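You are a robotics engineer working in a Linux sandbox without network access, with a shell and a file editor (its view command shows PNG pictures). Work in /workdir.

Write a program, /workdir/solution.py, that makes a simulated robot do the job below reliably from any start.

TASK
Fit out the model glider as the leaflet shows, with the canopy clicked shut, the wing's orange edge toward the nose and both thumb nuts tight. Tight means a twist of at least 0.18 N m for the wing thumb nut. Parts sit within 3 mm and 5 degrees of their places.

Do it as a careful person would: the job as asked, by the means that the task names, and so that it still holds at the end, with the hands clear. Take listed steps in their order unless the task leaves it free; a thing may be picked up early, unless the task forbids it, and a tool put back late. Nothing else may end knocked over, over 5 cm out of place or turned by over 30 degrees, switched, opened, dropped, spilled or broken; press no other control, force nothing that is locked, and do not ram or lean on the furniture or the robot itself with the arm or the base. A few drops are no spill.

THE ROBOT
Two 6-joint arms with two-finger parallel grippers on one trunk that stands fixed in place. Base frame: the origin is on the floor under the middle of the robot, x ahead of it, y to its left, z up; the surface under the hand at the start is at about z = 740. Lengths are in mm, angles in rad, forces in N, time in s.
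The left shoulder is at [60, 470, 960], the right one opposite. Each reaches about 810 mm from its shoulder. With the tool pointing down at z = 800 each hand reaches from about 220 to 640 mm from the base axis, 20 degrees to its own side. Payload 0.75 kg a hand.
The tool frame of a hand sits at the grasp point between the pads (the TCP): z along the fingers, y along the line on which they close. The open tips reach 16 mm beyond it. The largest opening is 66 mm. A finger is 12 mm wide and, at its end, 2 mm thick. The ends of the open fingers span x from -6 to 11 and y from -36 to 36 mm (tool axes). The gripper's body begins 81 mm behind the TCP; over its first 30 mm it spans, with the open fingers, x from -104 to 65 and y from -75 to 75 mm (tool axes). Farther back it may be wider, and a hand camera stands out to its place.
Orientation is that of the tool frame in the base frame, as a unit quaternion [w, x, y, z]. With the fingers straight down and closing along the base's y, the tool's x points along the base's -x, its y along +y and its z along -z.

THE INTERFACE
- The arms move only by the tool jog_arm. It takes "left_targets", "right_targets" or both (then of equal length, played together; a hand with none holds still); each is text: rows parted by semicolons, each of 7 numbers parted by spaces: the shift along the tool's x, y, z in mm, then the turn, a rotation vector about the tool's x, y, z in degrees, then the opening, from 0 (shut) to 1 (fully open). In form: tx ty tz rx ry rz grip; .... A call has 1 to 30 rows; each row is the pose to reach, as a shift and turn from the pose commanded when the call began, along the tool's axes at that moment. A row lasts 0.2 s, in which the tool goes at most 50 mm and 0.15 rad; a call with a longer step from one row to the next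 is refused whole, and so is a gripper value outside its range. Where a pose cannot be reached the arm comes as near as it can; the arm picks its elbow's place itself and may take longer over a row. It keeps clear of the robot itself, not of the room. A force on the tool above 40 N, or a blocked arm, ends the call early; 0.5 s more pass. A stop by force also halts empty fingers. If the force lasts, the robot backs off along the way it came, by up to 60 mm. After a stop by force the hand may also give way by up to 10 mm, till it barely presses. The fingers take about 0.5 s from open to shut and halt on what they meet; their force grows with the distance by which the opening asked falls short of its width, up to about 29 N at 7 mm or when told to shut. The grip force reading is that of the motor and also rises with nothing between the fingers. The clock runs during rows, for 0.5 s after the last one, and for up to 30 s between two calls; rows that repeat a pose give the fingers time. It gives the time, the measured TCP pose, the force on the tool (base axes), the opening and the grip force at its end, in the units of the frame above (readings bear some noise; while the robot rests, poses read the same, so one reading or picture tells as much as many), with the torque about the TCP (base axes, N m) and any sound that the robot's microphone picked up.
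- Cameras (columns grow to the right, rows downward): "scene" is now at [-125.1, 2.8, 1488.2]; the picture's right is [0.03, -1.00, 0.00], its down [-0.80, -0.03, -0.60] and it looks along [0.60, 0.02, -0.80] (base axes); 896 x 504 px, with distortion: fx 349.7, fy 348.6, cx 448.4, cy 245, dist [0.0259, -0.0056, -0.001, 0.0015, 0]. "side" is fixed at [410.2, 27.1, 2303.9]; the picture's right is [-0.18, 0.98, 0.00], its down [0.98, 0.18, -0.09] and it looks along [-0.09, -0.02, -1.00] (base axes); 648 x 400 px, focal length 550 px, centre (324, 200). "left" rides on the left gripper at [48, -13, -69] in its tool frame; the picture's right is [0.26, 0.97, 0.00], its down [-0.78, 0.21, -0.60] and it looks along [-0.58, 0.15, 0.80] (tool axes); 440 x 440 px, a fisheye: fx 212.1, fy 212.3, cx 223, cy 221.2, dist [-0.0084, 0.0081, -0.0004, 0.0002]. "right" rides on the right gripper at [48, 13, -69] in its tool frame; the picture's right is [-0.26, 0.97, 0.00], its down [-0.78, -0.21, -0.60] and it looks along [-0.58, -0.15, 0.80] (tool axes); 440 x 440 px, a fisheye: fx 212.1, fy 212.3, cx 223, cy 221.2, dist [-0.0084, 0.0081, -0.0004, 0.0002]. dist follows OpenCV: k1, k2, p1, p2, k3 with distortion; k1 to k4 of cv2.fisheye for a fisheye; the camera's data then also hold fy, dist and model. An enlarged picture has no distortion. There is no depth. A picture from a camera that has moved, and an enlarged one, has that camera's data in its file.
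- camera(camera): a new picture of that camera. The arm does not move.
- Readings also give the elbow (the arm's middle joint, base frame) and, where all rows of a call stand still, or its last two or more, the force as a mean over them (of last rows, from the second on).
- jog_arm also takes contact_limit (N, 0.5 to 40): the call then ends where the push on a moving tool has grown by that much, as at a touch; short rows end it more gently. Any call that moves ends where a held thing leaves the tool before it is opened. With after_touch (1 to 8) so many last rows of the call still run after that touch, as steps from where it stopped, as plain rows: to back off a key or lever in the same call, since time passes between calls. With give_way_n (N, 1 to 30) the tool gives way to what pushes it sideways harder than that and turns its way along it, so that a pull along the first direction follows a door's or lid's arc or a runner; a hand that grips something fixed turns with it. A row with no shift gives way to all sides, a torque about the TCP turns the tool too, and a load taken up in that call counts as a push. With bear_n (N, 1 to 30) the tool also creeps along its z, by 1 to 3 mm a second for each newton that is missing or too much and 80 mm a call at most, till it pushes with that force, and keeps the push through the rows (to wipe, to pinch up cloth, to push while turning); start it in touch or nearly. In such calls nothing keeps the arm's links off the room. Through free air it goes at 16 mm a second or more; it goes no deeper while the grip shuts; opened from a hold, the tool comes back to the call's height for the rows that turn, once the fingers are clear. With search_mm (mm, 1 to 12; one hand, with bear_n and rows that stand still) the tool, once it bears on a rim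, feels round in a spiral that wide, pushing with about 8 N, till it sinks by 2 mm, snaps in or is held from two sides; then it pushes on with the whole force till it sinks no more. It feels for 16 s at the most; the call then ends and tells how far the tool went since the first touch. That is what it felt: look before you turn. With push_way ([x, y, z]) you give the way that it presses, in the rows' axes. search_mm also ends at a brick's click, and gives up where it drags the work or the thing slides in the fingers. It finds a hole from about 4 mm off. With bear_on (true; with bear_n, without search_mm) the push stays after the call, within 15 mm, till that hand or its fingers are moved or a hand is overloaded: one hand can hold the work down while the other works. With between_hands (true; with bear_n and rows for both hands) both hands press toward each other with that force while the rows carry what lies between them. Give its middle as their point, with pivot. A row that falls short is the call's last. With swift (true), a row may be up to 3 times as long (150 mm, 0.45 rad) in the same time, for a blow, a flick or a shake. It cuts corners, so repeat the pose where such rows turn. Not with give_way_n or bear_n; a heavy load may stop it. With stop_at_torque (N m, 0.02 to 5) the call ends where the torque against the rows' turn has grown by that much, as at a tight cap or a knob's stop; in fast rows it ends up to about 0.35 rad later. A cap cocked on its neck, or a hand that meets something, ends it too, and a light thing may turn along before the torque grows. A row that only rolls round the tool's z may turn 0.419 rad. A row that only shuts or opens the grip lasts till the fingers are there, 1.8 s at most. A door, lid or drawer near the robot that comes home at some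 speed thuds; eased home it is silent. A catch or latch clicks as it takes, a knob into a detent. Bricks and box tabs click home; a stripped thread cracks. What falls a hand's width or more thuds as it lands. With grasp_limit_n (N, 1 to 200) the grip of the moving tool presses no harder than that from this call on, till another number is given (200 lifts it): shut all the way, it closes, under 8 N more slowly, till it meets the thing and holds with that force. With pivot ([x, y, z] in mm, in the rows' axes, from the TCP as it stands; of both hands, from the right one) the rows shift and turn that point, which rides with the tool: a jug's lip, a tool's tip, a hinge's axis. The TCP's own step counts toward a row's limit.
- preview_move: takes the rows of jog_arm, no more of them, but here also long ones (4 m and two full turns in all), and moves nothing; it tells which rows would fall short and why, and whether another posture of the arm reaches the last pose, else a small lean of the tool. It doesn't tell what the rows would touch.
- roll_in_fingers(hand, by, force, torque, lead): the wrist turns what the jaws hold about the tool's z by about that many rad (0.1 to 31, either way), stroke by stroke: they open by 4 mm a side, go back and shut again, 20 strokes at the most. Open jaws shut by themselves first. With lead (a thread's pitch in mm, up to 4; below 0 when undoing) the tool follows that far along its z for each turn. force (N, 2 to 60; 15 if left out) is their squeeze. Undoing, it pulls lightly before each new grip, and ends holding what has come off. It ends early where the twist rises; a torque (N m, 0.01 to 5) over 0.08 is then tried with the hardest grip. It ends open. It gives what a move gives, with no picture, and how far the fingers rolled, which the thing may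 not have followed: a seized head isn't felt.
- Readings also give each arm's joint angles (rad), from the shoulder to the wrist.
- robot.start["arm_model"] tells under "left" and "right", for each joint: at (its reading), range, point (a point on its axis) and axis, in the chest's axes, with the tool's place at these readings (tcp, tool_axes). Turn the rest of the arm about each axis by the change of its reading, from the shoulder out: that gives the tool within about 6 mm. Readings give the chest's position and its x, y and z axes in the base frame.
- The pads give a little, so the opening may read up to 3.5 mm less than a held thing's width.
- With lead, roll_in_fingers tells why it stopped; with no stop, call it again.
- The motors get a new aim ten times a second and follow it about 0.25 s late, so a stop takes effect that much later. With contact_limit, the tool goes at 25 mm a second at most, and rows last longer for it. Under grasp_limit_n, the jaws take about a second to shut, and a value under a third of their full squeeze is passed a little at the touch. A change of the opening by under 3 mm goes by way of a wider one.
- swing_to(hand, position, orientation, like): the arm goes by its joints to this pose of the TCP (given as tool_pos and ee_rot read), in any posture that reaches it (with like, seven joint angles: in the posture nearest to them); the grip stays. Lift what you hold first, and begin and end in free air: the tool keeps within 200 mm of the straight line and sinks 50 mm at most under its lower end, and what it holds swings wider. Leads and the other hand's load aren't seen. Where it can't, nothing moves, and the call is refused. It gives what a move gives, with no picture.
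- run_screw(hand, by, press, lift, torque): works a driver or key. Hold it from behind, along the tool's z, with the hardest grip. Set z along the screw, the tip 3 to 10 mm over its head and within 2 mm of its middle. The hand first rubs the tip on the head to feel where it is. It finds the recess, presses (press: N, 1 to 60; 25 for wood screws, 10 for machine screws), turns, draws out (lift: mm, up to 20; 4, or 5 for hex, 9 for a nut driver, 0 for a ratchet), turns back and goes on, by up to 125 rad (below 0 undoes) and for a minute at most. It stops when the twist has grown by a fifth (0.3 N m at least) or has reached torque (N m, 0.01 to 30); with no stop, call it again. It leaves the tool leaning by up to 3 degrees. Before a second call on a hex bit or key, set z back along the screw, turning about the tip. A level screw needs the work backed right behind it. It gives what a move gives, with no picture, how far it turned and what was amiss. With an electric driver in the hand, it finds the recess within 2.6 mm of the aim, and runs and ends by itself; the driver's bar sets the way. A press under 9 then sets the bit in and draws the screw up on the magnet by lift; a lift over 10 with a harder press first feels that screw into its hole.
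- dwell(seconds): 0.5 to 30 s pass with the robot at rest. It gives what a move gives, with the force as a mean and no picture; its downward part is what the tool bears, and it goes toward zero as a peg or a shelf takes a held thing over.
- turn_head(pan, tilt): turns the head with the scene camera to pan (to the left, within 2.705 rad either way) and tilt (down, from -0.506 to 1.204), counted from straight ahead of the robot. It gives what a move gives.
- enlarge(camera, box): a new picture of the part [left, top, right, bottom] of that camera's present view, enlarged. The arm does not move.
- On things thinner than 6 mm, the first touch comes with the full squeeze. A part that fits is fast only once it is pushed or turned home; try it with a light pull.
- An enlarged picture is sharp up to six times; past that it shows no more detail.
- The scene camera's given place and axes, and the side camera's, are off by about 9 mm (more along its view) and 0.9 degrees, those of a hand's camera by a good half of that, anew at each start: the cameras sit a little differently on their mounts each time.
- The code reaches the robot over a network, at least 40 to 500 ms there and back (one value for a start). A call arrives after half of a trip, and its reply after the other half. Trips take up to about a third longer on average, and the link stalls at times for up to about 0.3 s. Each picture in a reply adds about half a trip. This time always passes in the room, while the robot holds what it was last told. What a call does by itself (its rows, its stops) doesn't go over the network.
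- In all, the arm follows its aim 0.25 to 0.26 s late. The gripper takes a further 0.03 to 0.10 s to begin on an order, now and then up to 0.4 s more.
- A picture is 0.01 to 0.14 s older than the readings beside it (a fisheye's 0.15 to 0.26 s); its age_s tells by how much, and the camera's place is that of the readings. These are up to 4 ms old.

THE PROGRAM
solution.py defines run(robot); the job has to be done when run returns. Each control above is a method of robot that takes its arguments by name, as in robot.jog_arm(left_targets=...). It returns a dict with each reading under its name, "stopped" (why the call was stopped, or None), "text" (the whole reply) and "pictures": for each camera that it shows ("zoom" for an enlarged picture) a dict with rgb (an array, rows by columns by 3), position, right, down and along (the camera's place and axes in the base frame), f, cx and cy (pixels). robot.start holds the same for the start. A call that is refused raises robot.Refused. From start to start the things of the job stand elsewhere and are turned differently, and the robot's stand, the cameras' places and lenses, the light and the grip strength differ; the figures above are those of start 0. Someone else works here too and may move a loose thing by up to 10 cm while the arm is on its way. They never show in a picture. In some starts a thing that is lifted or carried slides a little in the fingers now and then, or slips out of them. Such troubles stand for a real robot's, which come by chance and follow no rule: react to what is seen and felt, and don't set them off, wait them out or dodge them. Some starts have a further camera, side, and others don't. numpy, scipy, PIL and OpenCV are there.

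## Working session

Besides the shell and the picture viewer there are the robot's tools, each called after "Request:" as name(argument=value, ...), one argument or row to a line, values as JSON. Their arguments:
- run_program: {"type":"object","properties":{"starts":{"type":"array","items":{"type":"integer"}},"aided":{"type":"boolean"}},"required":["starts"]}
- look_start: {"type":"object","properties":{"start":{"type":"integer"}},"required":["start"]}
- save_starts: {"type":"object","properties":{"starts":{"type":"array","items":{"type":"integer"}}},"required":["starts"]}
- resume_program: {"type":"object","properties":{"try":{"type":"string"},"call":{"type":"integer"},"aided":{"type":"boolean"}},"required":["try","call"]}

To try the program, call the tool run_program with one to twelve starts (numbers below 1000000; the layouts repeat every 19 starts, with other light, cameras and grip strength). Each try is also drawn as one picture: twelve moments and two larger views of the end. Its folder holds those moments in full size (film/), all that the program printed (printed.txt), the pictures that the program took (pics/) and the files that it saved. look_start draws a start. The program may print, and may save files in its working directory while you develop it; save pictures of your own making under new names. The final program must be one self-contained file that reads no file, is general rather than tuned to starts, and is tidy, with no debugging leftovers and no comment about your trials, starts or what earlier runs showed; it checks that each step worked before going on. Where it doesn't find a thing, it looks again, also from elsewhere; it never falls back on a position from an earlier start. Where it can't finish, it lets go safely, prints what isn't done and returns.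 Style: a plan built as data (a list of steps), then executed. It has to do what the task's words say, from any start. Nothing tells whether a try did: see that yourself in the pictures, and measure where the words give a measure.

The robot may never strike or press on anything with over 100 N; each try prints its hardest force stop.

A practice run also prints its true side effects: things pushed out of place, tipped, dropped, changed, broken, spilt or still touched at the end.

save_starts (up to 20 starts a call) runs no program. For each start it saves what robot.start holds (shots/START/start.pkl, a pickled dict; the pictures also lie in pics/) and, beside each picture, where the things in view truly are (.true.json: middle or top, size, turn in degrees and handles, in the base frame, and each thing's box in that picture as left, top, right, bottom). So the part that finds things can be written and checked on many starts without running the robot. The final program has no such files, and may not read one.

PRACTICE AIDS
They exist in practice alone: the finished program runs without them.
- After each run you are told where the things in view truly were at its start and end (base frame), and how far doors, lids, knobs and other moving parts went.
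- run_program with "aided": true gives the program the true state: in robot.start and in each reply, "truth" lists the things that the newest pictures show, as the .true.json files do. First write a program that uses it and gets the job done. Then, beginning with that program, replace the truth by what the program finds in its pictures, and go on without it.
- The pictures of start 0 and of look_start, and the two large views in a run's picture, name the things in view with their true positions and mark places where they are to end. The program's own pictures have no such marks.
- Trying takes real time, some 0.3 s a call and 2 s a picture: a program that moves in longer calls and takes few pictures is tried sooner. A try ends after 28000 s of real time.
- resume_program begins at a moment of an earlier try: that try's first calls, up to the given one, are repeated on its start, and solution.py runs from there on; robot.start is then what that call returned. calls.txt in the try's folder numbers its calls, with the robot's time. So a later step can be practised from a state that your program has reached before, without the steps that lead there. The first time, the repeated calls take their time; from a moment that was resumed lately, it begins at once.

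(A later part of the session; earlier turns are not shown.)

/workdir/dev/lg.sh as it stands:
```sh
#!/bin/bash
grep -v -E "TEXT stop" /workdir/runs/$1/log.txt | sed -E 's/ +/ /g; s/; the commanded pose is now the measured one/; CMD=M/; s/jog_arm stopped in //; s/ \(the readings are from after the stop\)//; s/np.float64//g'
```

```bash
cd /workdir && dev/lg.sh 018_start66 | sed -n '/bring the far wing/,$p' | grep -E "=====|TROUBLE|plan_route|plan_slide|slide_glider|press_on|set_down|plan_strokes|pick_up" | cut -c1-220 | head -50; cat dev/harness.py | head -80
```

```text
[354 528] ===== bring the far wing within reach
[354 528] plan_slide [-20.2 -151.3 0 0 0 -24] inf left [0 60 54.7] [.00 .71 -.71]
[354 528] plan_slide [-20.2 148.7 0 0 0 0] 0.71 left [0 60 54.7] [-.00 -.13 -.99]
[354 528] plan_slide [-20.2 148.7 0 0 0 0] 0.71 left [0 60 54.7] [-.00 -.13 -.99]
[371 567] slide_glider [-3.2 1.6 0 0 0 -1]
[371 567] ===== put the far thumb nut on
[371 567] plan_route nut 3.22 right z [-.10 .09 -.99] w 25.5 stage [-110 -60 0][.00 .00 1.00]
[371 567] plan_route nut 3.22 right z [-.02 -.13 -.99] w 25.5 stage [-110 -60 0][.00 .00 1.00]
[382 589] pick_up nut True gap 23.8 [0.9 -0.4 -5.9]
[395 607] set_down right
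[395 607] plan_route nut 0.18 left z [.25 -.07 -.97] w 25.5 stage None
[395 607] plan_route nut 4.05 right z [-.02 -.13 -.99] w 25.5 stage [-110 -160 0][.00 .00 1.00]
[409 634] pick_up nut True gap 24.2 [0.4 1.6 -5.4]
[439 672] ===== tighten the far thumb nut
[439 672] plan_strokes left 37 lean 0
[557 953] ===== put the near thumb nut on
[557 953] plan_route nut 3.45 right z [-.02 -.13 -.99] w 25.5 stage [-110 -60 0][.00 .00 1.00]
[569 972] pick_up nut True gap 23.1 [-0.5 0.9 -5.9]
[581 989] set_down right
[581 989] plan_route nut 0.41 left z [.38 -.00 -.92] w 25.5 stage None
[595 1016] pick_up nut True gap 24.7 [2 -3.6 -4.8]
[625 1061] ===== tighten the near thumb nut
[625 1061] plan_strokes left 37 lean 0
[746 1342] ===== put the far wingtip sensor in
[746 1342] plan_route sensor 5.58 right z [-.00 .13 -.99] w 17 stage [-110 -60 0][.00 .00 1.00]
[746 1342] plan_route sensor 5.58 right z [.00 .13 -.99] w 17 stage [-110 -60 0][.00 .00 1.00]
[758 1369] pick_up sensor True gap 15.9 [0.3 -0.9 -6.4]
[770 1385] set_down right
[770 1385] plan_route sensor 6.16 right z [-.00 -.00 -1.00] w 17 stage [-110 -160 0][.00 .00 1.00]
[770 1385] plan_route sensor 1.04 left z [.22 -.13 -.97] w 17 stage None
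[783 1410] pick_up sensor True gap 15.9 [0.1 0.6 -5.6]
[787 1418] TROUBLE Trouble('no hand can reach the place to press on')
[804 1442] set_down left
[806 1446] plan_route sensor 6.15 right z [-.00 -.00 -1.00] w 17 stage [-110 -160 0][.00 .00 1.00]
[806 1446] plan_route sensor 1.02 left z [.26 -.03 -.97] w 17 stage None
[818 1464] pick_up sensor True gap 15.9 [-2.2 1.5 -6.4]
[822 1472] TROUBLE Trouble('no hand can reach the place to press on')
[839 1496] set_down left
[841 1499] plan_route sensor 6.15 right z [-.00 -.00 -1.00] w 17 stage [-110 -160 0][.00 .00 1.00]
[841 1499] plan_route sensor 1.03 left z [.26 -.00 -.97] w 17 stage None
[853 1518] pick_up sensor True gap 15.9 [4.3 -9.7 -5.1]
[857 1526] TROUBLE Trouble('no hand can reach the place to press on')
[874 1551] set_down left
[876 1554] plan_slide [-0.2 -1.3 0 0 0 0] 0.69 left [0 60 54.7] [-.00 -.13 -.99]
[890 1589] slide_glider [8.1 4.1 0 0 0 1.5]
import os, pickle, time, json, glob, sys, traceback
np.set_printoptions(precision=2,suppress=True,linewidth=250)
START=int(os.path.basename(os.getcwd()).split('start')[-1].split('_')[0]) if 'start' in os.path.basename(os.getcwd()) else 0
LOG=None; ROB=None
def log(*a):
    global LOG
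    if LOG is None: LOG=open('log.txt','a',buffering=1)
    print('[%d %.0f]'%(ROB.n,ROB.t) if ROB else '',*[round(x,2) if isinstance(x,float) else x for x in a],file=LOG)
class Rec:
    def __init__(s,robot,n=0):
        global ROB
        s.r=robot; s.start=robot.start; s.Refused=robot.Refused; s.n=n; s.t=0; s.calls=[]; ROB=s; s.wall=0
    def __getattr__(s,n):
        f=getattr(s.r,n)
        def g(**k):
            t=time.time(); s.n+=1; r=f(**k); s.wall+=time.time()-t; s.t=r.get('t',s.t); s.calls.append((s.n,n,k,{a:b for a,b in r.items() if a!='pictures'}))
            if r['stopped']: log('STOPPED',n,r['stopped'])
            for line in r['text'].split('\n'):
                if n not in('camera','enlarge') and not line.startswith(('t:','left','right','chest','head','stop')): log('TEXT',line[:400])
            return r
        return g
    def save(s): pickle.dump(s.calls,open('calls.pkl','wb'))
def draw(view,counted,bodies,scale=1,most=500):
    im=cv2.resize(view.rgb[...,::-1],None,fx=scale,fy=scale,interpolation=cv2.INTER_CUBIC)
    for b in counted:
        e=Edges(view,b,bodies,most)
        if not len(e.uv): continue
        t=e.matches()
        for u,tt in zip(e.uv,t):
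            x,y=((u+.5)*scale).astype(int); im[y:y+1+(scale>1),x:x+1+(scale>1)]=(0,255,0) if tt>.3 else (255,0,255)
    return im
def tw(A,B):
    d=twist_between(A,B); return np.r_[d[:3],d[3:]/DEG].round(2)
def _vget(s): d=dict(s.__dict__); d.pop('signal',None); d['rgb']=cv2.imencode('.png',d['rgb'])[1]; return d
def _vset(s,d): s.__dict__.update(d); s.rgb=cv2.imdecode(s.rgb,1); s.signal=cv2.GaussianBlur(s.rgb.astype(np.float32) @ CHANNELS.T, (0, 0), 0.6)
View.__getstate__=_vget; View.__setstate__=_vset
class P(pickle.Pickler):
    def persistent_id(s,o):
        if isinstance(o,Rec): return 'robot'
        if isinstance(o,Kind): return 'kind:'+[k for k,v in KINDS.items() if v is o][0]
        if isinstance(o,Shape):
            for k,v in KINDS.items():
                if v.shape is o: return 'shape:'+k
            for k in('TABLE','BOARD','FUSELAGE'):
                if globals()[k] is o: return 'g:'+k
        if isinstance(o,type) and globals().get(o.__name__) is o and o.__module__==World.__module__: return 'g:'+o.__name__
class U(pickle.Unpickler):
    def persistent_load(s,i):
        if i=='robot': return ROB
        a,b=i.split(':'); return globals()[b] if a=='g' else KINDS[b] if a=='kind' else KINDS[b].shape
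def dump(o,f): P(open(f,'wb')).dump(o)
def undump(f): return U(open(f,'rb')).load()
NAMES={'nose ballast':'ballast','model battery':'battery','flight logger':'logger','canopy':'canopy','wing thumb nut':'nut','wingtip sensor':'sensor'}
def true_things(K): return json.load(open(glob.glob(f'/workdir/shots/{K%19}/pics/*scene.true.json')[0]))['things']
def true_board(K): return np.array([x for x in true_things(K) if 'board' in x['name']][0]['centre'][:2]+[752.])
def true_parts(K):
    th=json.load(open(glob.glob(f'/workdir/shots/{K%19}/pics/*scene.true.json')[0]))['things']; B=[x for x in th if 'board' in x['name']][0]['centre']; out=[]
    for t in th:
        if t['name'] in NAMES:
            p=Part(NAMES[t['name']]); p.T=shift(np.array(t['centre'])-[B[0],B[1],752])@turn(Z,(t['yaw']+(30 if p.name=='sensor' else 90))*DEG)@shift(-p.kind.centre); p.tilt=t['tilt']; out.append(p)
    return out
```

```bash
cd /workdir && for s in 58 71 73 60 65 68 74 70 59; do echo "== $s"; dev/lg.sh 018_start$s | grep -E "TROUBLE|plan_slide|slide_glider|press_on|plan_strokes|feel_for_mouth|pick_up [a-z]* False|DEVERR" | cut -c1-150; done
```

```text
== 58
[74 122] feel_for_mouth [-1.4 1.8 0.3] rot [0 -0.3 0.6] F [0.4 -0.6 6.2]
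[110 167] feel_for_mouth [2.5 -1 0.3] rot [-1.7 -0.9 -0.1] F [3.4 -2.6 6.2]
[219 314] feel_for_mouth [0.5 -1.7 0.4] rot [1.1 -0.7 -0.2] F [0.1 0.4 7]
[288 404] press_on right [12.1 -2 77.9] z [.07 .26 -.96] [-5.1 -3.6 19.1]
[304 436] feel_for_mouth [-1.1 0.4 -9.8] rot [1.5 -1.1 3.9] F [2.9 -2.1 2.3]
[343 494] press_on left [18.7 79.9 111.1] z [.27 -.47 -.84] [-2.2 1.9 17.7]
[385 556] press_on left [18.5 80.3 112] z [.46 -.28 -.84] [-2 1.7 17.2]
[438 638] feel_for_mouth [0 7.9 24] rot [-1.1 0.2 -0.7] F [-8 -8.8 -0.3]
[454 661] feel_for_mouth [-0.6 -0.9 1.5] rot [-0.8 0.8 -0.4] F [0.8 0.9 6]
[464 668] plan_slide [-18.5 -121.3 0 0 0 0.1] 2.25 right [0 60 54.7] [.00 .38 -.92]
[464 668] plan_slide [-18.5 -121.3 0 0 0 0.1] 2.25 right [0 60 54.7] [.00 .38 -.92]
[479 701] slide_glider [-2.1 4.3 0 0 0 0.9]
[516 746] plan_strokes right 37 lean 0
[667 1057] plan_strokes right 37 lean 0
[801 1361] press_on left [-7.7 -43 113.4] z [.52 -.55 -.65] [-0.9 1.8 14.7]
[858 1447] press_on left [-9.5 -38.3 112.9] z [.17 -.72 -.67] [8.3 -9.4 15.9]
[867 1466] feel_for_mouth [-0.9 -0.5 0.3] rot [1 -0.3 -1.1] F [0.8 -0.6 7.5]
[881 1481] plan_slide [1.5 -1.4 0 0 0 0.1] 2.3 right [0 90 54.7] [.00 .50 -.87]
[898 1524] slide_glider [11 -10.8 0 0 0 -2.1]
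== 71
[33 57] pick_up ballast False gap 66.0 [1.6 0 3.7]
[56 90] feel_for_mouth [0.8 -2.1 0] rot [0.2 0 0.8] F [-2.9 2.4 6.4]
[156 210] feel_for_mouth [-1.4 -1.5 -0.4] rot [-2.1 -0.6 0.3] F [1.6 -0.2 7.3]
[192 255] press_on right [15.5 -3.6 80.2] z [.12 .51 -.85] [-2.3 -3.6 17.5]
[204 275] feel_for_mouth [-8 -0.5 1.2] rot [1.5 0.3 2.3] F [-3.2 10 -0.9]
[248 334] press_on left [14.8 89.5 110.1] z [.19 -.20 -.96] [-3.9 3.1 17.5]
[288 386] press_on left [15.8 90.4 109.6] z [.17 -.20 -.96] [-1.6 1.7 18.1]
[299 405] feel_for_mouth [-1.3 0 0.5] rot [0.5 -0.9 -0.3] F [1.2 1.4 7.6]
[344 464] plan_slide [-20.2 -149.9 0 0 0 -24] inf left [0 60 54.7] [.00 .71 -.71]
[344 464] plan_slide [-10.2 -149.9 0 0 0 -24] inf left [0 60 54.7] [.00 .71 -.71]
[344 464] plan_slide [-20.2 -149.9 0 0 0 -12] inf left [0 60 54.7] [.00 .71 -.71]
[344 464] plan_slide [-20.2 -119.9 0 0 0 -24] inf left [0 60 54.7] [.00 .71 -.71]
[344 464] plan_slide [-0.2 -149.9 0 0 0 -24] inf left [0 60 54.7] [.00 .71 -.71]
[344 464] plan_slide [-10.2 -149.9 0 0 0 -12] inf left [0 60 54.7] [.00 .71 -.71]
[344 464] plan_slide [-20.2 -149.9 0 0 0 0] 2.3 left [0 120 54.7] [-.00 -.50 -.87]
[344 464] plan_slide [-20.2 -149.9 0 0 0 0] 2.3 left [0 120 54.7] [-.00 -.50 -.87]
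[364 511] slide_glider [7.1 4.5 0 0 0 1.5]
[398 554] plan_strokes right 37 lean 0
[540 855] plan_strokes right 37 lean 0
[677 1154] press_on left [-12.3 -79.6 111.8] z [.53 -.34 -.77] [-3.7 5 18.6]
[731 1232] press_on left [-8.9 -82.2 111.7] z [.04 -.73 -.69] [-2.2 2 17.4]
[754 1258] plan_slide [-0.2 0.1 0 0 0 0] 2.84 left [0 120 54.7] [-.00 -.61 -.79]
[771 1292] slide_glider [-5.7 1.7 0 0 0 -1.4]
== 73
[178 246] feel_for_mouth [4 -4.8 3.4] rot [0.8 1.1 -0.5] F [6.7 -4.6 3.8]
[213 285] press_on left [16 92 113] z [.00 -.00 -1.00] [-0.4 -0.2 21.3]
[226 302] press_on left [15.3 93 113.4] z [.00 -.01 -1.00] [-8.2 6.4 20.6]
[234 309] TROUBLE Trouble("the canopy isn't in its place")
[328 435] press_on right [13.9 -1.9 80.6] z [.16 .49 -.86] [-12.4 -15.1 17.6]
[339 448] feel_for_mouth [1.2 0.1 0.9] rot [-0.1 0.4 0.3] F [-9.6 7.8 2.8]
[376 499] press_on left [18.2 94 109.2] z [-.12 -.12 -.99] [-2.2 3.4 20.7]
[421 557] press_on left [19.6 92.1 108.8] z [-.01 -.02 -1.00] [-0.9 1.3 20.3]
[471 631] feel_for_mouth [-0.1 1.1 0.8] rot [-1.1 -0.5 -0.3] F [1 -1.1 6.5]
[481 637] plan_slide [-19.4 -149.7 0 0 0 -12] 1.53 left [0 90 54.7] [-.00 -.38 -.92]
[481 637] plan_slide [-19.4 -149.7 0 0 0 -12] 1.53 left [0 90 54.7] [-.00 -.38 -.92]
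[498 680] slide_glider [4.5 3.2 0 0 0 0]
[530 716] plan_strokes right 37 lean 0
[677 1027] plan_strokes right 37 lean 0
[808 1313] press_on left [3.4 -67.3 110.9] z [.59 -.16 -.79] [-6.7 9.4 18.3]
[821 1335] feel_for_mouth [-0.6 -1.6 0.8] rot [0.5 -0.5 0.4] F [2.2 1.4 7.1]
[860 1397] press_on left [5 -72.1 112.2] z [-.35 -.67 -.66] [0.4 -0.3 17.4]
[889 1432] plan_slide [0.6 0.3 0 0 0 0] 1.7 left [0 120 54.7] [-.00 -.38 -.92]
[906 1470] slide_glider [-5.9 -1.2 0 0 0 -0.8]
== 60
[50 102] feel_for_mouth [-1.6 1.2 -1.8] rot [-1.3 -1 1.3] F [2.9 -3.3 1.3]
[89 153] press_on left [9.5 131.8 105.1] z [-.01 -.26 -.97] [-10.8 11.1 9.1]
[99 168] press_on left [9.9 129.9 105.4] z [.07 -.25 -.97] [-2.7 2.6 9.9]
[291 431] press_on right [11.6 -6.2 79.1] z [-.19 .34 -.92] [-0.1 -2.8 17.3]
[341 505] press_on left [16.3 90.7 111.1] z [.26 -.29 -.92] [-1.9 2.7 18.8]
[382 567] press_on left [14.7 91.7 110.5] z [.28 -.28 -.92] [-2.8 3.5 18.1]
[395 590] feel_for_mouth [-0.9 -1.9 -0.2] rot [-0.6 -0.4 0.1] F [0 -0.4 7.2]
[434 666] feel_for_mouth [-3.3 -0.3 0.9] rot [-0.6 -1.3 -0.8] F [0.2 -0.5 6.8]
[444 674] plan_slide [-21.7 -30.4 0 0 0 0] 0.82 right [0 60 54.7] [.00 .26 -.97]
[444 674] plan_slide [-21.7 -30.4 0 0 0 0] 0.82 right [0 60 54.7] [.00 .26 -.97]
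[458 704] slide_glider [0 5.2 0 0 0 0]
[490 748] plan_strokes right 37 lean 0
[646 1096] plan_strokes right 37 lean 0
[780 1428] press_on left [-10.6 57.4 112] z [.54 -.33 -.78] [-5.4 6.8 17.6]
[794 1461] feel_for_mouth [3.9 5.3 8.4] rot [0 -0.9 0.5] F [4.9 2.7 2.2]
[809 1491] feel_for_mouth [-2.2 -2.3 0.6] rot [-0.1 -0.6 0.3] F [2.5 1.7 7.2]
[848 1562] press_on left [-9.5 56.6 113.1] z [-.16 -.71 -.68] [-3.6 2.4 17.8]
[869 1588] plan_slide [-1.7 -0.3 0 0 0 0] 0.8 right [0 60 54.7] [.00 .26 -.97]
[881 1616] slide_glider [0.1 -6.7 0 0 0 -1.3]
== 65
[119 175] feel_for_mouth [0.1 -1.4 0.1] rot [0.2 -0.2 -0.6] F [-1.3 0.6 7.4]
[154 223] feel_for_mouth [1.6 -1.2 -0.7] rot [-0.7 0.5 0.1] F [-3.2 3.4 7.2]
[190 275] press_on right [14.3 -2 79] z [-.02 .42 -.91] [-3.5 -5.8 17.8]
[239 348] press_on left [12.2 95.1 109.9] z [-.13 -.08 -.99] [-4.7 5.1 20.9]
[250 373] feel_for_mouth [-0.3 -0.1 0.8] rot [-0.1 0.4 0.4] F [0.8 0.2 7.4]
[285 424] press_on left [13.3 93.3 109.2] z [.00 -.02 -1.00] [-1.8 1.3 20.2]
[295 448] feel_for_mouth [-1.8 -0.4 0.6] rot [-0.3 0.6 -1] F [-0.4 -0.9 7.5]
[336 519] feel_for_mouth [-3 0.1 3.9] rot [0.3 -2.2 0.5] F [0.8 2.7 5.6]
[346 526] plan_slide [-19.3 -60 0 0 0 -0.1] 0.65 left [0 60 54.7] [-.00 -.13 -.99]
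[346 526] plan_slide [-19.3 -60 0 0 0 -0.1] 0.65 left [0 60 54.7] [-.00 -.13 -.99]
[363 569] slide_glider [3.3 -0.9 0 0 0 0.9]
[398 616] plan_strokes right 37 lean 0
[546 968] feel_for_mouth [2.1 0.1 15] rot [-0.7 -0.2 -1.6] F [3.1 5.9 3.4]
[569 992] plan_strokes right 37 lean 0
[702 1323] press_on left [-4.8 24.5 112.3] z [.58 -.16 -.80] [-4.8 7.2 18.4]
[716 1356] feel_for_mouth [1.7 3.6 8] rot [1.4 0.6 -0.1] F [0.4 -1 0.7]
[732 1393] feel_for_mouth [3.8 6.8 8.4] rot [1.2 0 -0.6] F [5.3 3.5 1.4]
[748 1429] feel_for_mouth [5.3 5.8 8.4] rot [1 -1 -0.1] F [0.1 -0.4 1]
[764 1465] feel_for_mouth [3.1 3.4 8.5] rot [1.2 -0.8 0] F [-0.7 -1 1.1]
[780 1502] feel_for_mouth [1.3 4.2 8.3] rot [1 -1 0.7] F [0.8 0.8 1.3]
[787 1512] TROUBLE Trouble("the sensor won't go into its place")
[824 1578] press_on left [-5.2 22.4 112.3] z [.61 -.17 -.78] [-7.7 10.7 18]
[836 1609] feel_for_mouth [2.2 3.8 8.6] rot [0.7 -0.2 -0.3] F [0.5 1.2 0.8]
[853 1647] feel_for_mouth [1.6 5.7 8] rot [0.8 -0.5 0.3] F [1.1 -0.3 0.4]
[867 1680] feel_for_mouth [-3 -2.4 0.5] rot [1.1 -0.5 0.4] F [1.1 1 7.2]
[899 1736] press_on left [-7.1 20.7 112.4] z [-.44 -.44 -.78] [-1.9 4.5 19.1]
[912 1759] feel_for_mouth [-0.4 -0.1 1.1] rot [0.7 0.8 0] F [-2.2 -2.9 7.8]
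[926 1776] plan_slide [0.7 0 0 0 0 -0.1] 0.7 left [0 60 54.7] [-.00 -.13 -.99]
[941 1808] slide_glider [-5.3 -0.7 0 0 0 -0.9]
== 68
[52 78] feel_for_mouth [-1 2.7 0.8] rot [-0.3 0.5 0.5] F [2.7 -2.8 6.5]
[85 113] feel_for_mouth [0.6 2.7 0.7] rot [1.2 0.2 -0.1] F [-3.1 4.1 7]
[119 156] feel_for_mouth [0 2.4 0.9] rot [0.2 0 0.3] F [2.8 -3.2 7]
[156 209] feel_for_mouth [0.5 0.6 -0.7] rot [-2.7 -0.4 0.4] F [1.7 -1.9 7.4]
[185 243] press_on right [10.1 -6.2 79.6] z [-.20 .34 -.92] [-7.1 -9.1 19.2]
[228 301] press_on left [14.6 92.2 111.4] z [.19 -.20 -.96] [-2.4 3.3 17.9]
[272 358] press_on left [13.4 92.4 110.6] z [.12 -.24 -.96] [-2.8 4 18.1]
[353 469] feel_for_mouth [0.4 -0.9 5.7] rot [1 1 0.4] F [1.3 1.8 7.6]
[364 478] plan_strokes right 37 lean 0
[515 788] plan_strokes right 37 lean 0
[640 1079] press_on left [-0.1 70.8 112.3] z [.53 -.32 -.78] [-6 9.8 17.4]
[653 1102] feel_for_mouth [0.7 -1.1 1.2] rot [1.4 0 -0.2] F [0.5 0.2 7.6]
[717 1202] press_on left [0.9 73.2 112.4] z [-.32 -.55 -.77] [0.1 5.7 19.4]
[738 1225] plan_slide [-0.2 0.3 0 0 0 -0.1] 0.62 right [0 60 54.7] [-.00 -.00 -1.00]
[750 1246] slide_glider [-3.4 -4.6 0 0 0 -1.1]
== 74
[51 102] feel_for_mouth [1.1 1 0] rot [-1 0.6 0.2] F [-1 1.1 6.7]
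[143 248] feel_for_mouth [0.5 -0.2 0.1] rot [0 -0.4 0] F [-2.2 3.2 7.8]
[178 303] feel_for_mouth [-2.3 0.9 -0.8] rot [-2 1 0] F [1 -0.7 7.2]
[210 350] press_on right [14.2 -3.5 79.2] z [-.19 .36 -.92] [-1.8 -3.3 17.4]
[223 370] feel_for_mouth [-0.3 0.5 7.6] rot [0.8 0.7 0.9] F [-8.8 11.5 3.3]
[260 433] press_on left [21.1 80 110.4] z [.20 -.20 -.96] [-1.7 2.4 18.9]
[304 503] press_on left [25.7 76.7 110.5] z [.02 -.41 -.91] [-4.4 5.4 19.1]
[385 630] plan_strokes right 37 lean 0
[539 969] plan_strokes right 37 lean 0
[669 1287] press_on left [10.1 55.3 111.9] z [.58 -.17 -.80] [-6.2 10.6 16.9]
[682 1310] feel_for_mouth [0.4 -2.5 1.2] rot [2.1 -1.6 0] F [2.2 1.8 7]
[729 1400] pick_up sensor False gap 65.8 [-0.1 0 3.8] 6s
[799 1543] press_on right [-9.8 -40 88.9] z [-.16 .60 -.78] [-6.2 -8.1 18.1]
[809 1562] feel_for_mouth [0.5 -0.8 0.1] rot [0.9 -0.4 -0.7] F [-1.7 4.4 7.8]
[824 1581] plan_slide [-0.1 -0.3 0 0 0 0] 0.79 right [0 60 54.7] [.00 .26 -.97]
[836 1606] slide_glider [2.4 -5.6 0 0 0 -1.1]
== 70
[57 92] feel_for_mouth [0.5 0.1 -0.1] rot [0.2 0.9 0] F [-2.9 3.1 6.4]
[187 255] press_on right [13 -4.4 78.9] z [-.19 .36 -.91] [-6.8 -9.1 18.4]
[199 274] feel_for_mouth [1.6 -0.9 -0.5] rot [0.3 0.8 0.9] F [-6.7 12.2 -1.8]
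[233 322] press_on left [14.3 96 110.7] z [.17 -.20 -.97] [-3.4 4.2 20.4]
[243 339] feel_for_mouth [0 -0.6 0.5] rot [-1.3 1.3 0.2] F [-3.2 -2.4 7.3]
[277 386] press_on left [14.8 95.3 110.2] z [.07 -.12 -.99] [0.2 1.5 19.4]
[289 412] feel_for_mouth [-0.8 -2.4 0.7] rot [2.5 0.6 0.2] F [0.3 0.5 7.4]
[330 477] feel_for_mouth [-1.7 -2.6 2.3] rot [0.3 -1.1 0.8] F [1.1 1.8 6.5]
[364 528] feel_for_mouth [-1 -2.7 5.1] rot [1 0 0.3] F [1.6 2.4 7.1]
[375 538] plan_strokes right 37 lean 0
[735 1141] feel_for_mouth [1.5 1.3 13.9] rot [0 -2.6 -0.5] F [-0.9 -3.2 0.2]
[750 1160] feel_for_mouth [-1.8 -1.2 4.8] rot [0.2 0.6 -0.2] F [-4.8 -8.3 7.3]
[761 1169] plan_strokes right 37 lean 0
[898 1483] press_on left [8.7 99.2 113] z [.59 -.15 -.79] [-7.4 9.6 20.2]
[914 1506] feel_for_mouth [0.5 1.8 0.7] rot [0.2 0.2 -0.8] F [0.6 0.3 6.9]
[956 1571] press_on left [9.8 98.3 112.6] z [-.38 -.39 -.84] [-1.2 3.7 18.7]
[968 1593] feel_for_mouth [-1.5 0 0.6] rot [0 0 -0.2] F [0.1 0 7.8]
[993 1626] TROUBLE Trouble("the nose isn't in its place")
[1023 1673] press_on right [1.4 2.1 86.6] z [-.10 .40 -.91] [-1.4 -4.1 18.3]
[1035 1690] feel_for_mouth [1.4 -2.3 14.1] rot [-0.5 -0.6 1.2] F [-7.4 11.9 -2.2]
== 59
[151 234] feel_for_mouth [-0.5 -1.5 0.5] rot [-0.2 -0.4 0.3] F [-1.3 2.2 7.8]
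[187 281] feel_for_mouth [-2.2 0.2 -0.2] rot [0.1 2.6 -0.2] F [-5.5 6.7 6.3]
[201 303] pick_up canopy False gap 66.0 [1.9 -0.3 3.1]
[224 345] feel_for_mouth [-2 0.1 -0.4] rot [-1.5 -0.5 0] F [1.1 -0.5 7.3]
[259 392] press_on right [14.6 -6.9 79.9] z [-.20 .36 -.91] [-2.5 -6.5 19.4]
[270 410] feel_for_mouth [-1.6 1.1 11.7] rot [-0.3 0.3 0.7] F [-7.8 13 4.5]
[309 468] press_on left [15.8 91 110.2] z [.17 -.19 -.97] [-8 13.6 17]
[354 533] press_on left [15.2 89.4 109.2] z [.05 -.09 -.99] [-2.3 2.5 17.5]
[442 658] plan_strokes right 37 lean 0
[609 1016] feel_for_mouth [1.3 3 5.4] rot [1 -0.6 0.3] F [-1.2 -1.5 7.7]
[623 1030] plan_strokes right 37 lean 0
[751 1324] press_on left [12.6 30.9 111.7] z [.70 -.01 -.71] [-7 16.4 19.5]
[797 1401] press_on left [20.5 58.8 111.9] z [-.46 -.46 -.76] [-4.5 11 16.6]
[821 1431] plan_slide [0.8 0.3 0 0 0 -0.1] 0.6 right [0 60 54.7] [.00 .00 -1.00]
[837 1460] slide_glider [4.9 -5.9 0 0 0 -0.8]
```

```bash
cd /workdir && cat w/q3.py; for s in 58 71 73 60 65 68 74 70 59 62 66; do echo "== $s"; python3 w/q3.py 018_start$s 2>&1 | cut -c1-260 | tail -30; done | head -150
```

```text
import re,glob,sys
for f in sorted(glob.glob('/workdir/runs/014_start*/log.txt')):
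    print(f.split('/')[3]); cur=[]; free=[]; fus=None
    for l in open(f):
        if '=====' in l:
            if cur or free: print('   free',' '.join(free)); 
            cur=[]; free=[]
        m=re.search(r'twist (\S+) gap (\S+) \[(.*?)\] yaw (\S+)',l)
        if m: cur.append((float(m[1]),float(m[4]),float(m[2])))
        if 'left the tool' in l: print('   LEFT')
        if 'plan_strokes' in l: print('  ',l.strip())
        m=re.search(r'see \w d .* fus (\[.*?\])',l)
        if m:
            if fus=='want': print('      ->',m[1])
            fus=m[1]
        if 'turn_nut' in l:
            if len(cur)==1: free.append('%.2f'%cur[0][0])
            elif cur: print('     ',fus,' '.join('%.2f@%.0f'%(t,-(y-cur[0][1])*57.3) for t,y,g in cur),'gap',cur[-1][2],l.split('turn_nut')[1].strip().replace('np.int64','')); fus='want'
            cur=[]
== 58
   LEFT
014_start51
014_start52
   [147 250] plan_strokes left 11 lean 30
      [15.2 2.5 3.8] -0.19@-0 0.11@1 0.11@2 0.16@3 0.13@5 0.17@6 0.16@8 0.13@9 0.15@11 0.10@12 0.13@14 0.11@15 gap 24.5 out 1.64 ((5), False)
      -> [14.6 3.5 3.2]
      [14.3 4.9 4.2] -0.09@-0 0.13@1 0.11@3 0.06@4 0.11@5 0.08@7 0.12@8 0.07@10 0.08@11 0.09@12 0.05@14 0.09@15 gap 23.0 out 0.31 ((8), False)
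      -> [9.3 5.9 3.2]
      [9.3 5.9 3.2] -0.07@-0 0.01@1 0.16@2 0.17@4 0.18@5 0.16@7 0.14@8 0.16@10 -0.02@11 0.15@12 0.14@14 0.15@15 gap 23.0 out 0.25 ((5), False)
      -> [8.4 7.8 1.8]
   LEFT
      [13.6 3.3 -1.6] -0.17@-0 0.21@0 0.32@2 0.35@3 0.42@4 gap 23.0 out 0.0 ((4), True)
      -> [13.8 3.9 -1.6]
   free 0.11 0.11 0.08 0.11 0.14 0.11 0.13 0.09 0.12 0.15 0.15 0.13 0.20 0.10 0.14 0.12 0.12 0.14 0.18 0.14 0.10 0.15 0.16 0.16 0.09 0.12 0.10
   [537 895] plan_strokes left 12 lean 18
      [15 3.8 -1.5] 0.00@-0 0.14@1 0.09@3 0.10@4 0.09@5 0.16@7 0.14@8 0.11@10 0.06@11 0.11@12 0.15@14 0.12@16 gap 23.0 out 1.03 ((8), False)
      -> [15.8 3.6 -1.4]
      [13.3 6.2 -2.8] -0.01@-0 0.31@0 0.42@2 gap 23.0 out 0.0 ((12), True)
      -> [12.6 6.9 -2.9]
   free 0.13 0.11 0.13 0.12 0.12 0.13 0.16 0.15 0.11 0.06 0.15 0.13 0.11 0.06 0.11 0.12 0.08 0.12 0.14 0.09 0.14 0.12 0.12 0.14
014_start53
014_start55
   [393 635] plan_strokes right 37 lean 0
      [2.6 -24 -5.7] -0.33@-0 0.32@0 0.31@2 0.35@3 0.41@4 0.40@6 gap 23.2 out 0.0 ((11), True)
      -> [1.3 -25.3 -6.5]
   free 0.19 0.13 0.14 0.10 0.17 0.18 0.11 0.15
   [537 962] plan_strokes right 37 lean 0
      [0 -32.8 -4.8] 0.35@-0 0.35@-0 0.26@1 0.26@3 0.24@5 0.29@6 0.30@7 0.31@8 0.30@10 0.32@11 0.36@13 0.43@14 gap 23.2 out 0.26 ((37), True)
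      -> [0.8 -32.7 -4.8]
   free 0.16 0.14 0.14 0.15 0.14 0.13 0.12
== 71
   LEFT
014_start51
014_start52
   [147 250] plan_strokes left 11 lean 30
      [15.2 2.5 3.8] -0.19@-0 0.11@1 0.11@2 0.16@3 0.13@5 0.17@6 0.16@8 0.13@9 0.15@11 0.10@12 0.13@14 0.11@15 gap 24.5 out 1.64 ((5), False)
      -> [14.6 3.5 3.2]
      [14.3 4.9 4.2] -0.09@-0 0.13@1 0.11@3 0.06@4 0.11@5 0.08@7 0.12@8 0.07@10 0.08@11 0.09@12 0.05@14 0.09@15 gap 23.0 out 0.31 ((8), False)
      -> [9.3 5.9 3.2]
      [9.3 5.9 3.2] -0.07@-0 0.01@1 0.16@2 0.17@4 0.18@5 0.16@7 0.14@8 0.16@10 -0.02@11 0.15@12 0.14@14 0.15@15 gap 23.0 out 0.25 ((5), False)
      -> [8.4 7.8 1.8]
   LEFT
      [13.6 3.3 -1.6] -0.17@-0 0.21@0 0.32@2 0.35@3 0.42@4 gap 23.0 out 0.0 ((4), True)
      -> [13.8 3.9 -1.6]
   free 0.11 0.11 0.08 0.11 0.14 0.11 0.13 0.09 0.12 0.15 0.15 0.13 0.20 0.10 0.14 0.12 0.12 0.14 0.18 0.14 0.10 0.15 0.16 0.16 0.09 0.12 0.10
   [537 895] plan_strokes left 12 lean 18
      [15 3.8 -1.5] 0.00@-0 0.14@1 0.09@3 0.10@4 0.09@5 0.16@7 0.14@8 0.11@10 0.06@11 0.11@12 0.15@14 0.12@16 gap 23.0 out 1.03 ((8), False)
      -> [15.8 3.6 -1.4]
      [13.3 6.2 -2.8] -0.01@-0 0.31@0 0.42@2 gap 23.0 out 0.0 ((12), True)
      -> [12.6 6.9 -2.9]
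   free 0.13 0.11 0.13 0.12 0.12 0.13 0.16 0.15 0.11 0.06 0.15 0.13 0.11 0.06 0.11 0.12 0.08 0.12 0.14 0.09 0.14 0.12 0.12 0.14
014_start53
014_start55
   [393 635] plan_strokes right 37 lean 0
      [2.6 -24 -5.7] -0.33@-0 0.32@0 0.31@2 0.35@3 0.41@4 0.40@6 gap 23.2 out 0.0 ((11), True)
      -> [1.3 -25.3 -6.5]
   free 0.19 0.13 0.14 0.10 0.17 0.18 0.11 0.15
   [537 962] plan_strokes right 37 lean 0
      [0 -32.8 -4.8] 0.35@-0 0.35@-0 0.26@1 0.26@3 0.24@5 0.29@6 0.30@7 0.31@8 0.30@10 0.32@11 0.36@13 0.43@14 gap 23.2 out 0.26 ((37), True)
      -> [0.8 -32.7 -4.8]
   free 0.16 0.14 0.14 0.15 0.14 0.13 0.12
== 73
   LEFT
014_start51
014_start52
   [147 250] plan_strokes left 11 lean 30
      [15.2 2.5 3.8] -0.19@-0 0.11@1 0.11@2 0.16@3 0.13@5 0.17@6 0.16@8 0.13@9 0.15@11 0.10@12 0.13@14 0.11@15 gap 24.5 out 1.64 ((5), False)
      -> [14.6 3.5 3.2]
      [14.3 4.9 4.2] -0.09@-0 0.13@1 0.11@3 0.06@4 0.11@5 0.08@7 0.12@8 0.07@10 0.08@11 0.09@12 0.05@14 0.09@15 gap 23.0 out 0.31 ((8), False)
      -> [9.3 5.9 3.2]
      [9.3 5.9 3.2] -0.07@-0 0.01@1 0.16@2 0.17@4 0.18@5 0.16@7 0.14@8 0.16@10 -0.02@11 0.15@12 0.14@14 0.15@15 gap 23.0 out 0.25 ((5), False)
      -> [8.4 7.8 1.8]
   LEFT
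      [13.6 3.3 -1.6] -0.17@-0 0.21@0 0.32@2 0.35@3 0.42@4 gap 23.0 out 0.0 ((4), True)
      -> [13.8 3.9 -1.6]
   free 0.11 0.11 0.08 0.11 0.14 0.11 0.13 0.09 0.12 0.15 0.15 0.13 0.20 0.10 0.14 0.12 0.12 0.14 0.18 0.14 0.10 0.15 0.16 0.16 0.09 0.12 0.10
   [537 895] plan_strokes left 12 lean 18
      [15 3.8 -1.5] 0.00@-0 0.14@1 0.09@3 0.10@4 0.09@5 0.16@7 0.14@8 0.11@10 0.06@11 0.11@12 0.15@14 0.12@16 gap 23.0 out 1.03 ((8), False)
      -> [15.8 3.6 -1.4]
      [13.3 6.2 -2.8] -0.01@-0 0.31@0 0.42@2 gap 23.0 out 0.0 ((12), True)
      -> [12.6 6.9 -2.9]
   free 0.13 0.11 0.13 0.12 0.12 0.13 0.16 0.15 0.11 0.06 0.15 0.13 0.11 0.06 0.11 0.12 0.08 0.12 0.14 0.09 0.14 0.12 0.12 0.14
014_start53
014_start55
   [393 635] plan_strokes right 37 lean 0
      [2.6 -24 -5.7] -0.33@-0 0.32@0 0.31@2 0.35@3 0.41@4 0.40@6 gap 23.2 out 0.0 ((11), True)
      -> [1.3 -25.3 -6.5]
   free 0.19 0.13 0.14 0.10 0.17 0.18 0.11 0.15
   [537 962] plan_strokes right 37 lean 0
      [0 -32.8 -4.8] 0.35@-0 0.35@-0 0.26@1 0.26@3 0.24@5 0.29@6 0.30@7 0.31@8 0.30@10 0.32@11 0.36@13 0.43@14 gap 23.2 out 0.26 ((37), True)
      -> [0.8 -32.7 -4.8]
   free 0.16 0.14 0.14 0.15 0.14 0.13 0.12
== 60
   LEFT
014_start51
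014_start52
   [147 250] plan_strokes left 11 lean 30
      [15.2 2.5 3.8] -0.19@-0 0.11@1 0.11@2 0.16@3 0.13@5 0.17@6 0.16@8 0.13@9 0.15@11 0.10@12 0.13@14 0.11@15 gap 24.5 out 1.64 ((5), False)
      -> [14.6 3.5 3.2]
      [14.3 4.9 4.2] -0.09@-0 0.13@1 0.11@3 0.06@4 0.11@5 0.08@7 0.12@8 0.07@10 0.08@11 0.09@12 0.05@14 0.09@15 gap 23.0 out 0.31 ((8), False)
      -> [9.3 5.9 3.2]
      [9.3 5.9 3.2] -0.07@-0 0.01@1 0.16@2 0.17@4 0.18@5 0.16@7 0.14@8 0.16@10 -0.02@11 0.15@12 0.14@14 0.15@15 gap 23.0 out 0.25 ((5), False)
      -> [8.4 7.8 1.8]
   LEFT
      [13.6 3.3 -1.6] -0.17@-0 0.21@0 0.32@2 0.35@3 0.42@4 gap 23.0 out 0.0 ((4), True)
      -> [13.8 3.9 -1.6]
   free 0.11 0.11 0.08 0.11 0.14 0.11 0.13 0.09 0.12 0.15 0.15 0.13 0.20 0.10 0.14 0.12 0.12 0.14 0.18 0.14 0.10 0.15 0.16 0.16 0.09 0.12 0.10
   [537 895] plan_strokes left 12 lean 18
      [15 3.8 -1.5] 0.00@-0 0.14@1 0.09@3 0.10@4 0.09@5 0.16@7 0.14@8 0.11@10 0.06@11 0.11@12 0.15@14 0.12@16 gap 23.0 out 1.03 ((8), False)
      -> [15.8 3.6 -1.4]
      [13.3 6.2 -2.8] -0.01@-0 0.31@0 0.42@2 gap 23.0 out 0.0 ((12), True)
      -> [12.6 6.9 -2.9]
   free 0.13 0.11 0.13 0.12 0.12 0.13 0.16 0.15 0.11 0.06 0.15 0.13 0.11 0.06 0.11 0.12 0.08 0.12 0.14 0.09 0.14 0.12 0.12 0.14
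014_start53
014_start55
   [393 635] plan_strokes right 37 lean 0
      [2.6 -24 -5.7] -0.33@-0 0.32@0 0.31@2 0.35@3 0.41@4 0.40@6 gap 23.2 out 0.0 ((11), True)
      -> [1.3 -25.3 -6.5]
   free 0.19 0.13 0.14 0.10 0.17 0.18 0.11 0.15
   [537 962] plan_strokes right 37 lean 0
      [0 -32.8 -4.8] 0.35@-0 0.35@-0 0.26@1 0.26@3 0.24@5 0.29@6 0.30@7 0.31@8 0.30@10 0.32@11 0.36@13 0.43@14 gap 23.2 out 0.26 ((37), True)
      -> [0.8 -32.7 -4.8]
   free 0.16 0.14 0.14 0.15 0.14 0.13 0.12
== 65
   LEFT
014_start51
014_start52
   [147 250] plan_strokes left 11 lean 30
      [15.2 2.5 3.8] -0.19@-0 0.11@1 0.11@2 0.16@3 0.13@5 0.17@6 0.16@8 0.13@9 0.15@11 0.10@12 0.13@14 0.11@15 gap 24.5 out 1.64 ((5), False)
      -> [14.6 3.5 3.2]
      [14.3 4.9 4.2] -0.09@-0 0.13@1 0.11@3 0.06@4 0.11@5 0.08@7 0.12@8 0.07@10 0.08@11 0.09@12 0.05@14 0.09@15 gap 23.0 out 0.31 ((8), False)
      -> [9.3 5.9 3.2]
      [9.3 5.9 3.2] -0.07@-0 0.01@1 0.16@2 0.17@4 0.18@5 0.16@7 0.14@8 0.16@10 -0.02@11 0.15@12 0.14@14 0.15@15 gap 23.0 out 0.25 ((5), False)
      -> [8.4 7.8 1.8]
   LEFT
      [13.6 3.3 -1.6] -0.17@-0 0.21@0 0.32@2 0.35@3 0.42@4 gap 23.0 out 0.0 ((4), True)
      -> [13.8 3.9 -1.6]
   free 0.11 0.11 0.08 0.11 0.14 0.11 0.13 0.09 0.12 0.15 0.15 0.13 0.20 0.10 0.14 0.12 0.12 0.14 0.18 0.14 0.10 0.15 0.16 0.16 0.09 0.12 0.10
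   [537 895] plan_strokes left 12 lean 18
      [15 3.8 -1.5] 0.00@-0 0.14@1 0.09@3 0.10@4 0.09@5 0.16@7 0.14@8 0.11@10 0.06@11 0.11@12 0.15@14 0.12@16 gap 23.0 out 1.03 ((8), False)
      -> [15.8 3.6 -1.4]
      [13.3 6.2 -2.8] -0.01@-0 0.31@0 0.42@2 gap 23.0 out 0.0 ((12), True)
      -> [12.6 6.9 -2.9]
   free 0.13 0.11 0.13 0.12 0.12 0.13 0.16 0.15 0.11 0.06 0.15 0.13 0.11 0.06 0.11 0.12 0.08 0.12 0.14 0.09 0.14 0.12 0.12 0.14
014_start53
014_start55
   [393 635] plan_strokes right 37 lean 0
      [2.6 -24 -5.7] -0.33@-0 0.32@0 0.31@2 0.35@3 0.41@4 0.40@6 gap 23.2 out 0.0 ((11), True)
      -> [1.3 -25.3 -6.5]
```

```bash
cd /workdir && sed -i "s#'/workdir/runs/014_start\*/log.txt'#'/workdir/runs/%s*/log.txt'%sys.argv[1]#; s/'%.2f@%.0f'%(t,-(y-cur\[0\]\[1\])\*57.3)/'%.0f@%.0f'%(t*100,wrap(-(y-cur[0][1]))*57.3)/; s/^import re,glob,sys/import re,glob,sys\nwrap=lambda a:(a+3.1416)%6.2832-3.1416/" w/q3.py && python3 w/q3.py 018 | grep -v -E "plan_strokes|^ +->" | sed 's/0\.\([0-9][0-9]\)\b/\1/g' | cut -c1-200
```

```text
018_start57
018_start58
      [-33.7 -121.3 -6.3] -26@0 23@0 23@1 29@3 28@4 29@6 33@7 31@9 32@10 32@11 36@13 38@14 41@15 52@17 52@17 gap 23.2 out 0.0 ((7), True, True)
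   free 11 18 20 18 10 17 19 20
      [-38.5 -125.4 -7.9] -15@0 34@0 48@1 48@1 gap 23.2 out 0.0 ((6), True, True)
   free 13 16 13 15 19 12 12 16
018_start59
      [-8.5 -19.8 -7.8] 27@0 27@0 24@1 22@3 25@4 26@6 24@7 27@9 23@10 22@11 28@13 28@14 29@16 18@17 36@18 19@20 17@22 18@23 16@25 34@26 21@28 18@29 16@31 13@32 17@33 17@34 16@34 22@35 27@35 5@36 24@36
      [-11.6 -23.5 -9.4] -19@0 35@0 44@1 42@2 42@2 gap 24.6 out 0.0 ((2), True, True)
   free 22 18 20 17 14 15 20
      [-10.7 -33 -8.3] -33@0 16@-0 33@1 40@3 39@4 40@5 40@5 gap 23.2 out 0.0 ((5), True, True)
   free 18 13 17 12 18 14 13 21
018_start60
      [-27.7 -28.8 -2.8] -37@0 29@0 35@1 33@3 34@4 33@6 36@7 38@8 38@10 40@11 42@12 42@12 gap 23.2 out 0.0 ((8), True, True)
   free 18 16 15 17 14 14 16 14
      [-30.1 -32.1 -3.1] -30@0 32@0 42@1 31@3 49@4 49@4 gap 23.2 out 0.0 ((8), True, True)
   free 16 16 19 22 20 11 17 19
018_start62
      [-11.6 -141.9 -0.3] -23@0 30@0 30@2 36@3 36@4 30@6 39@7 37@8 39@10 38@12 40@13 40@13 gap 23.5 out 0.0 ((5), True, True)
   free 15 16 16 16 18 16 20 23
018_start65
      [-22.2 -64.9 -2.6] -27@0 23@0 28@2 25@3 30@5 36@6 31@7 30@9 34@10 39@11 38@13 37@14 41@15 41@15 gap 23.3 out 0.0 ((8), True, True)
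   free 16 14 16 10 21 13 13 18
      [-23.5 -69.2 -2.8] -26@0 22@-0 30@1 45@2 45@2 gap 23.0 out 0.0 ((5), True, True)
   free 14 13 15 17 16 13 15 20
018_start66
      [-33.4 153.9 -4] -27@0 26@0 28@2 32@3 30@4 32@6 34@7 35@9 36@10 42@11 49@12 49@12 gap 23.1 out 0.0 ((7), True, True)
   free 18 09 16 15 11 12 16 16
      [-35.5 161.9 -2.1] -22@0 19@0 21@2 31@3 28@5 26@6 28@7 38@8 34@10 40@11 36@12 30@14 31@15 23@17 46@18 46@18 gap 23.1 out 0.0 ((7), True, True)
   free 23 11 10 09 14 19 12 18
018_start68
      [-3.1 -2.5 -2.2] -20@0 24@0 23@1 26@3 26@4 31@6 37@7 33@8 42@10 36@11 43@12 43@12 gap 23.2 out 0.0 ((4), True, True)
   free 12 15 10 13 17 13 10 21
      [-18.9 -18.9 -3.3] -48@0 21@0 36@1 35@2 46@4 46@4 gap 23.2 out 07 ((6), True, True)
   free 16 16 18 15 12 18 17 20
018_start70
   LEFT
      [-0.3 4.3 0] -20@0 28@0 25@2 37@3 30@5 33@6 28@7 30@9 32@10 26@12 30@13 27@14 33@16 22@18 27@19 14@21 1@23 gap 0.0 out 0.0 ((6), True, False)
      [-2.5 5.8 -0.8] -0@0 19@1 22@2 16@3 17@5 19@6 14@8 7@9 9@11 11@12 9@14 -2@15 2@17 14@18 14@19 23@21 17@22 30@23 32@25 28@26 36@28 33@29 37@31 32@32 37@33 35@35 33@36 33@38 30@39 31@41 33@42 gap 
      [-4.7 6.7 -1.4] 11@0 28@1 28@2 22@4 26@5 24@7 17@8 16@10 15@11 17@13 9@14 8@16 10@17 7@19 5@20 1@21 -4@23 9@24 19@26 22@27 31@28 36@29 38@31 38@32 36@34 39@35 36@36 38@38 29@39 33@41 31@42 gap 2
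      [-6.1 7.5 -2.1] 2@0 32@1 27@2 26@4 31@5 28@7 21@8 19@10 22@11 18@13 19@14 17@16 20@17 15@18 10@20 11@21 13@23 5@25 4@26 2@27 4@29 15@30 23@31 26@32 34@34 39@35 35@37 34@38 38@40 33@41 34@43 gap 
      [-6.9 7.3 -2.9] 7@0 31@1 29@2 30@4 32@5 20@7 32@8 27@10 26@11 20@12 13@14 20@15 13@17 17@18 20@20 13@21 -5@23 2@24 5@26 5@27 5@29 9@30 7@32 13@33 18@34 25@36 25@37 29@38 35@40 30@41 26@43 gap 23
      [-9.6 7.4 -3.9] 5@0 35@1 32@2 35@4 27@5 34@7 29@8 28@9 29@11 24@12 29@14 23@15 26@16 23@19 17@20 16@21 13@23 16@24 9@26 7@27 6@28 2@30 -2@31 -1@33 16@34 22@35 29@36 36@38 44@39 44@39 gap 23.4 ou
   free 15 13 11 11 12 11 10 23
      [-12.7 6.8 -5.6] -21@0 10@0 28@2 30@3 29@4 30@6 33@7 35@8 35@10 35@11 37@13 43@14 42@16 42@16 gap 23.4 out 0.0 ((5), True, True)
   free 15 16 19 17 12 12 09 12
018_start71
      [-19.1 -149.2 -1.4] -24@0 36@0 37@1 46@3 46@3 gap 23.1 out 0.0 ((8), True, True)
   free 17 13 16 13 16 17 16 13
      [-35.2 -166.1 -4] -31@0 24@0 31@1 35@3 18@5 35@6 45@7 45@7 gap 23.1 out 0.0 ((7), True, True)
   free 17 18 14 16 20 19 15 20
018_start73
      [-30.2 -153.1 -19.3] -21@0 22@0 28@1 31@3 31@4 30@6 40@7 39@8 43@10 43@10 gap 23.5 out 0.0 ((6), True, True)
   free 11 11 10 12 13 10 11 17
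      [-34.9 -153.1 -16.4] 32@0 32@0 25@2 32@3 26@5 29@6 28@7 30@9 36@10 34@12 36@13 31@14 45@16 45@16 gap 23.3 out 19 ((37), True, True)
   free 13 09 16 11 08 10 14
018_start74
      [-8.9 -19.8 -10.1] -25@0 26@0 27@1 28@3 33@4 31@6 33@7 35@8 34@10 41@11 36@13 39@14 39@14 gap 23.2 out 0.0 ((8), True, True)
   free 18 14 16 15 13 15 16 13
      [-20.8 -35.4 -10.1] 27@0 27@0 25@2 20@3 21@5 28@6 27@7 27@9 32@10 38@11 30@13 35@14 40@16 40@17 39@19 39@19 gap 23.2 out 15 ((37), True, True)
   free 17 19 13 17 20 21 14
```

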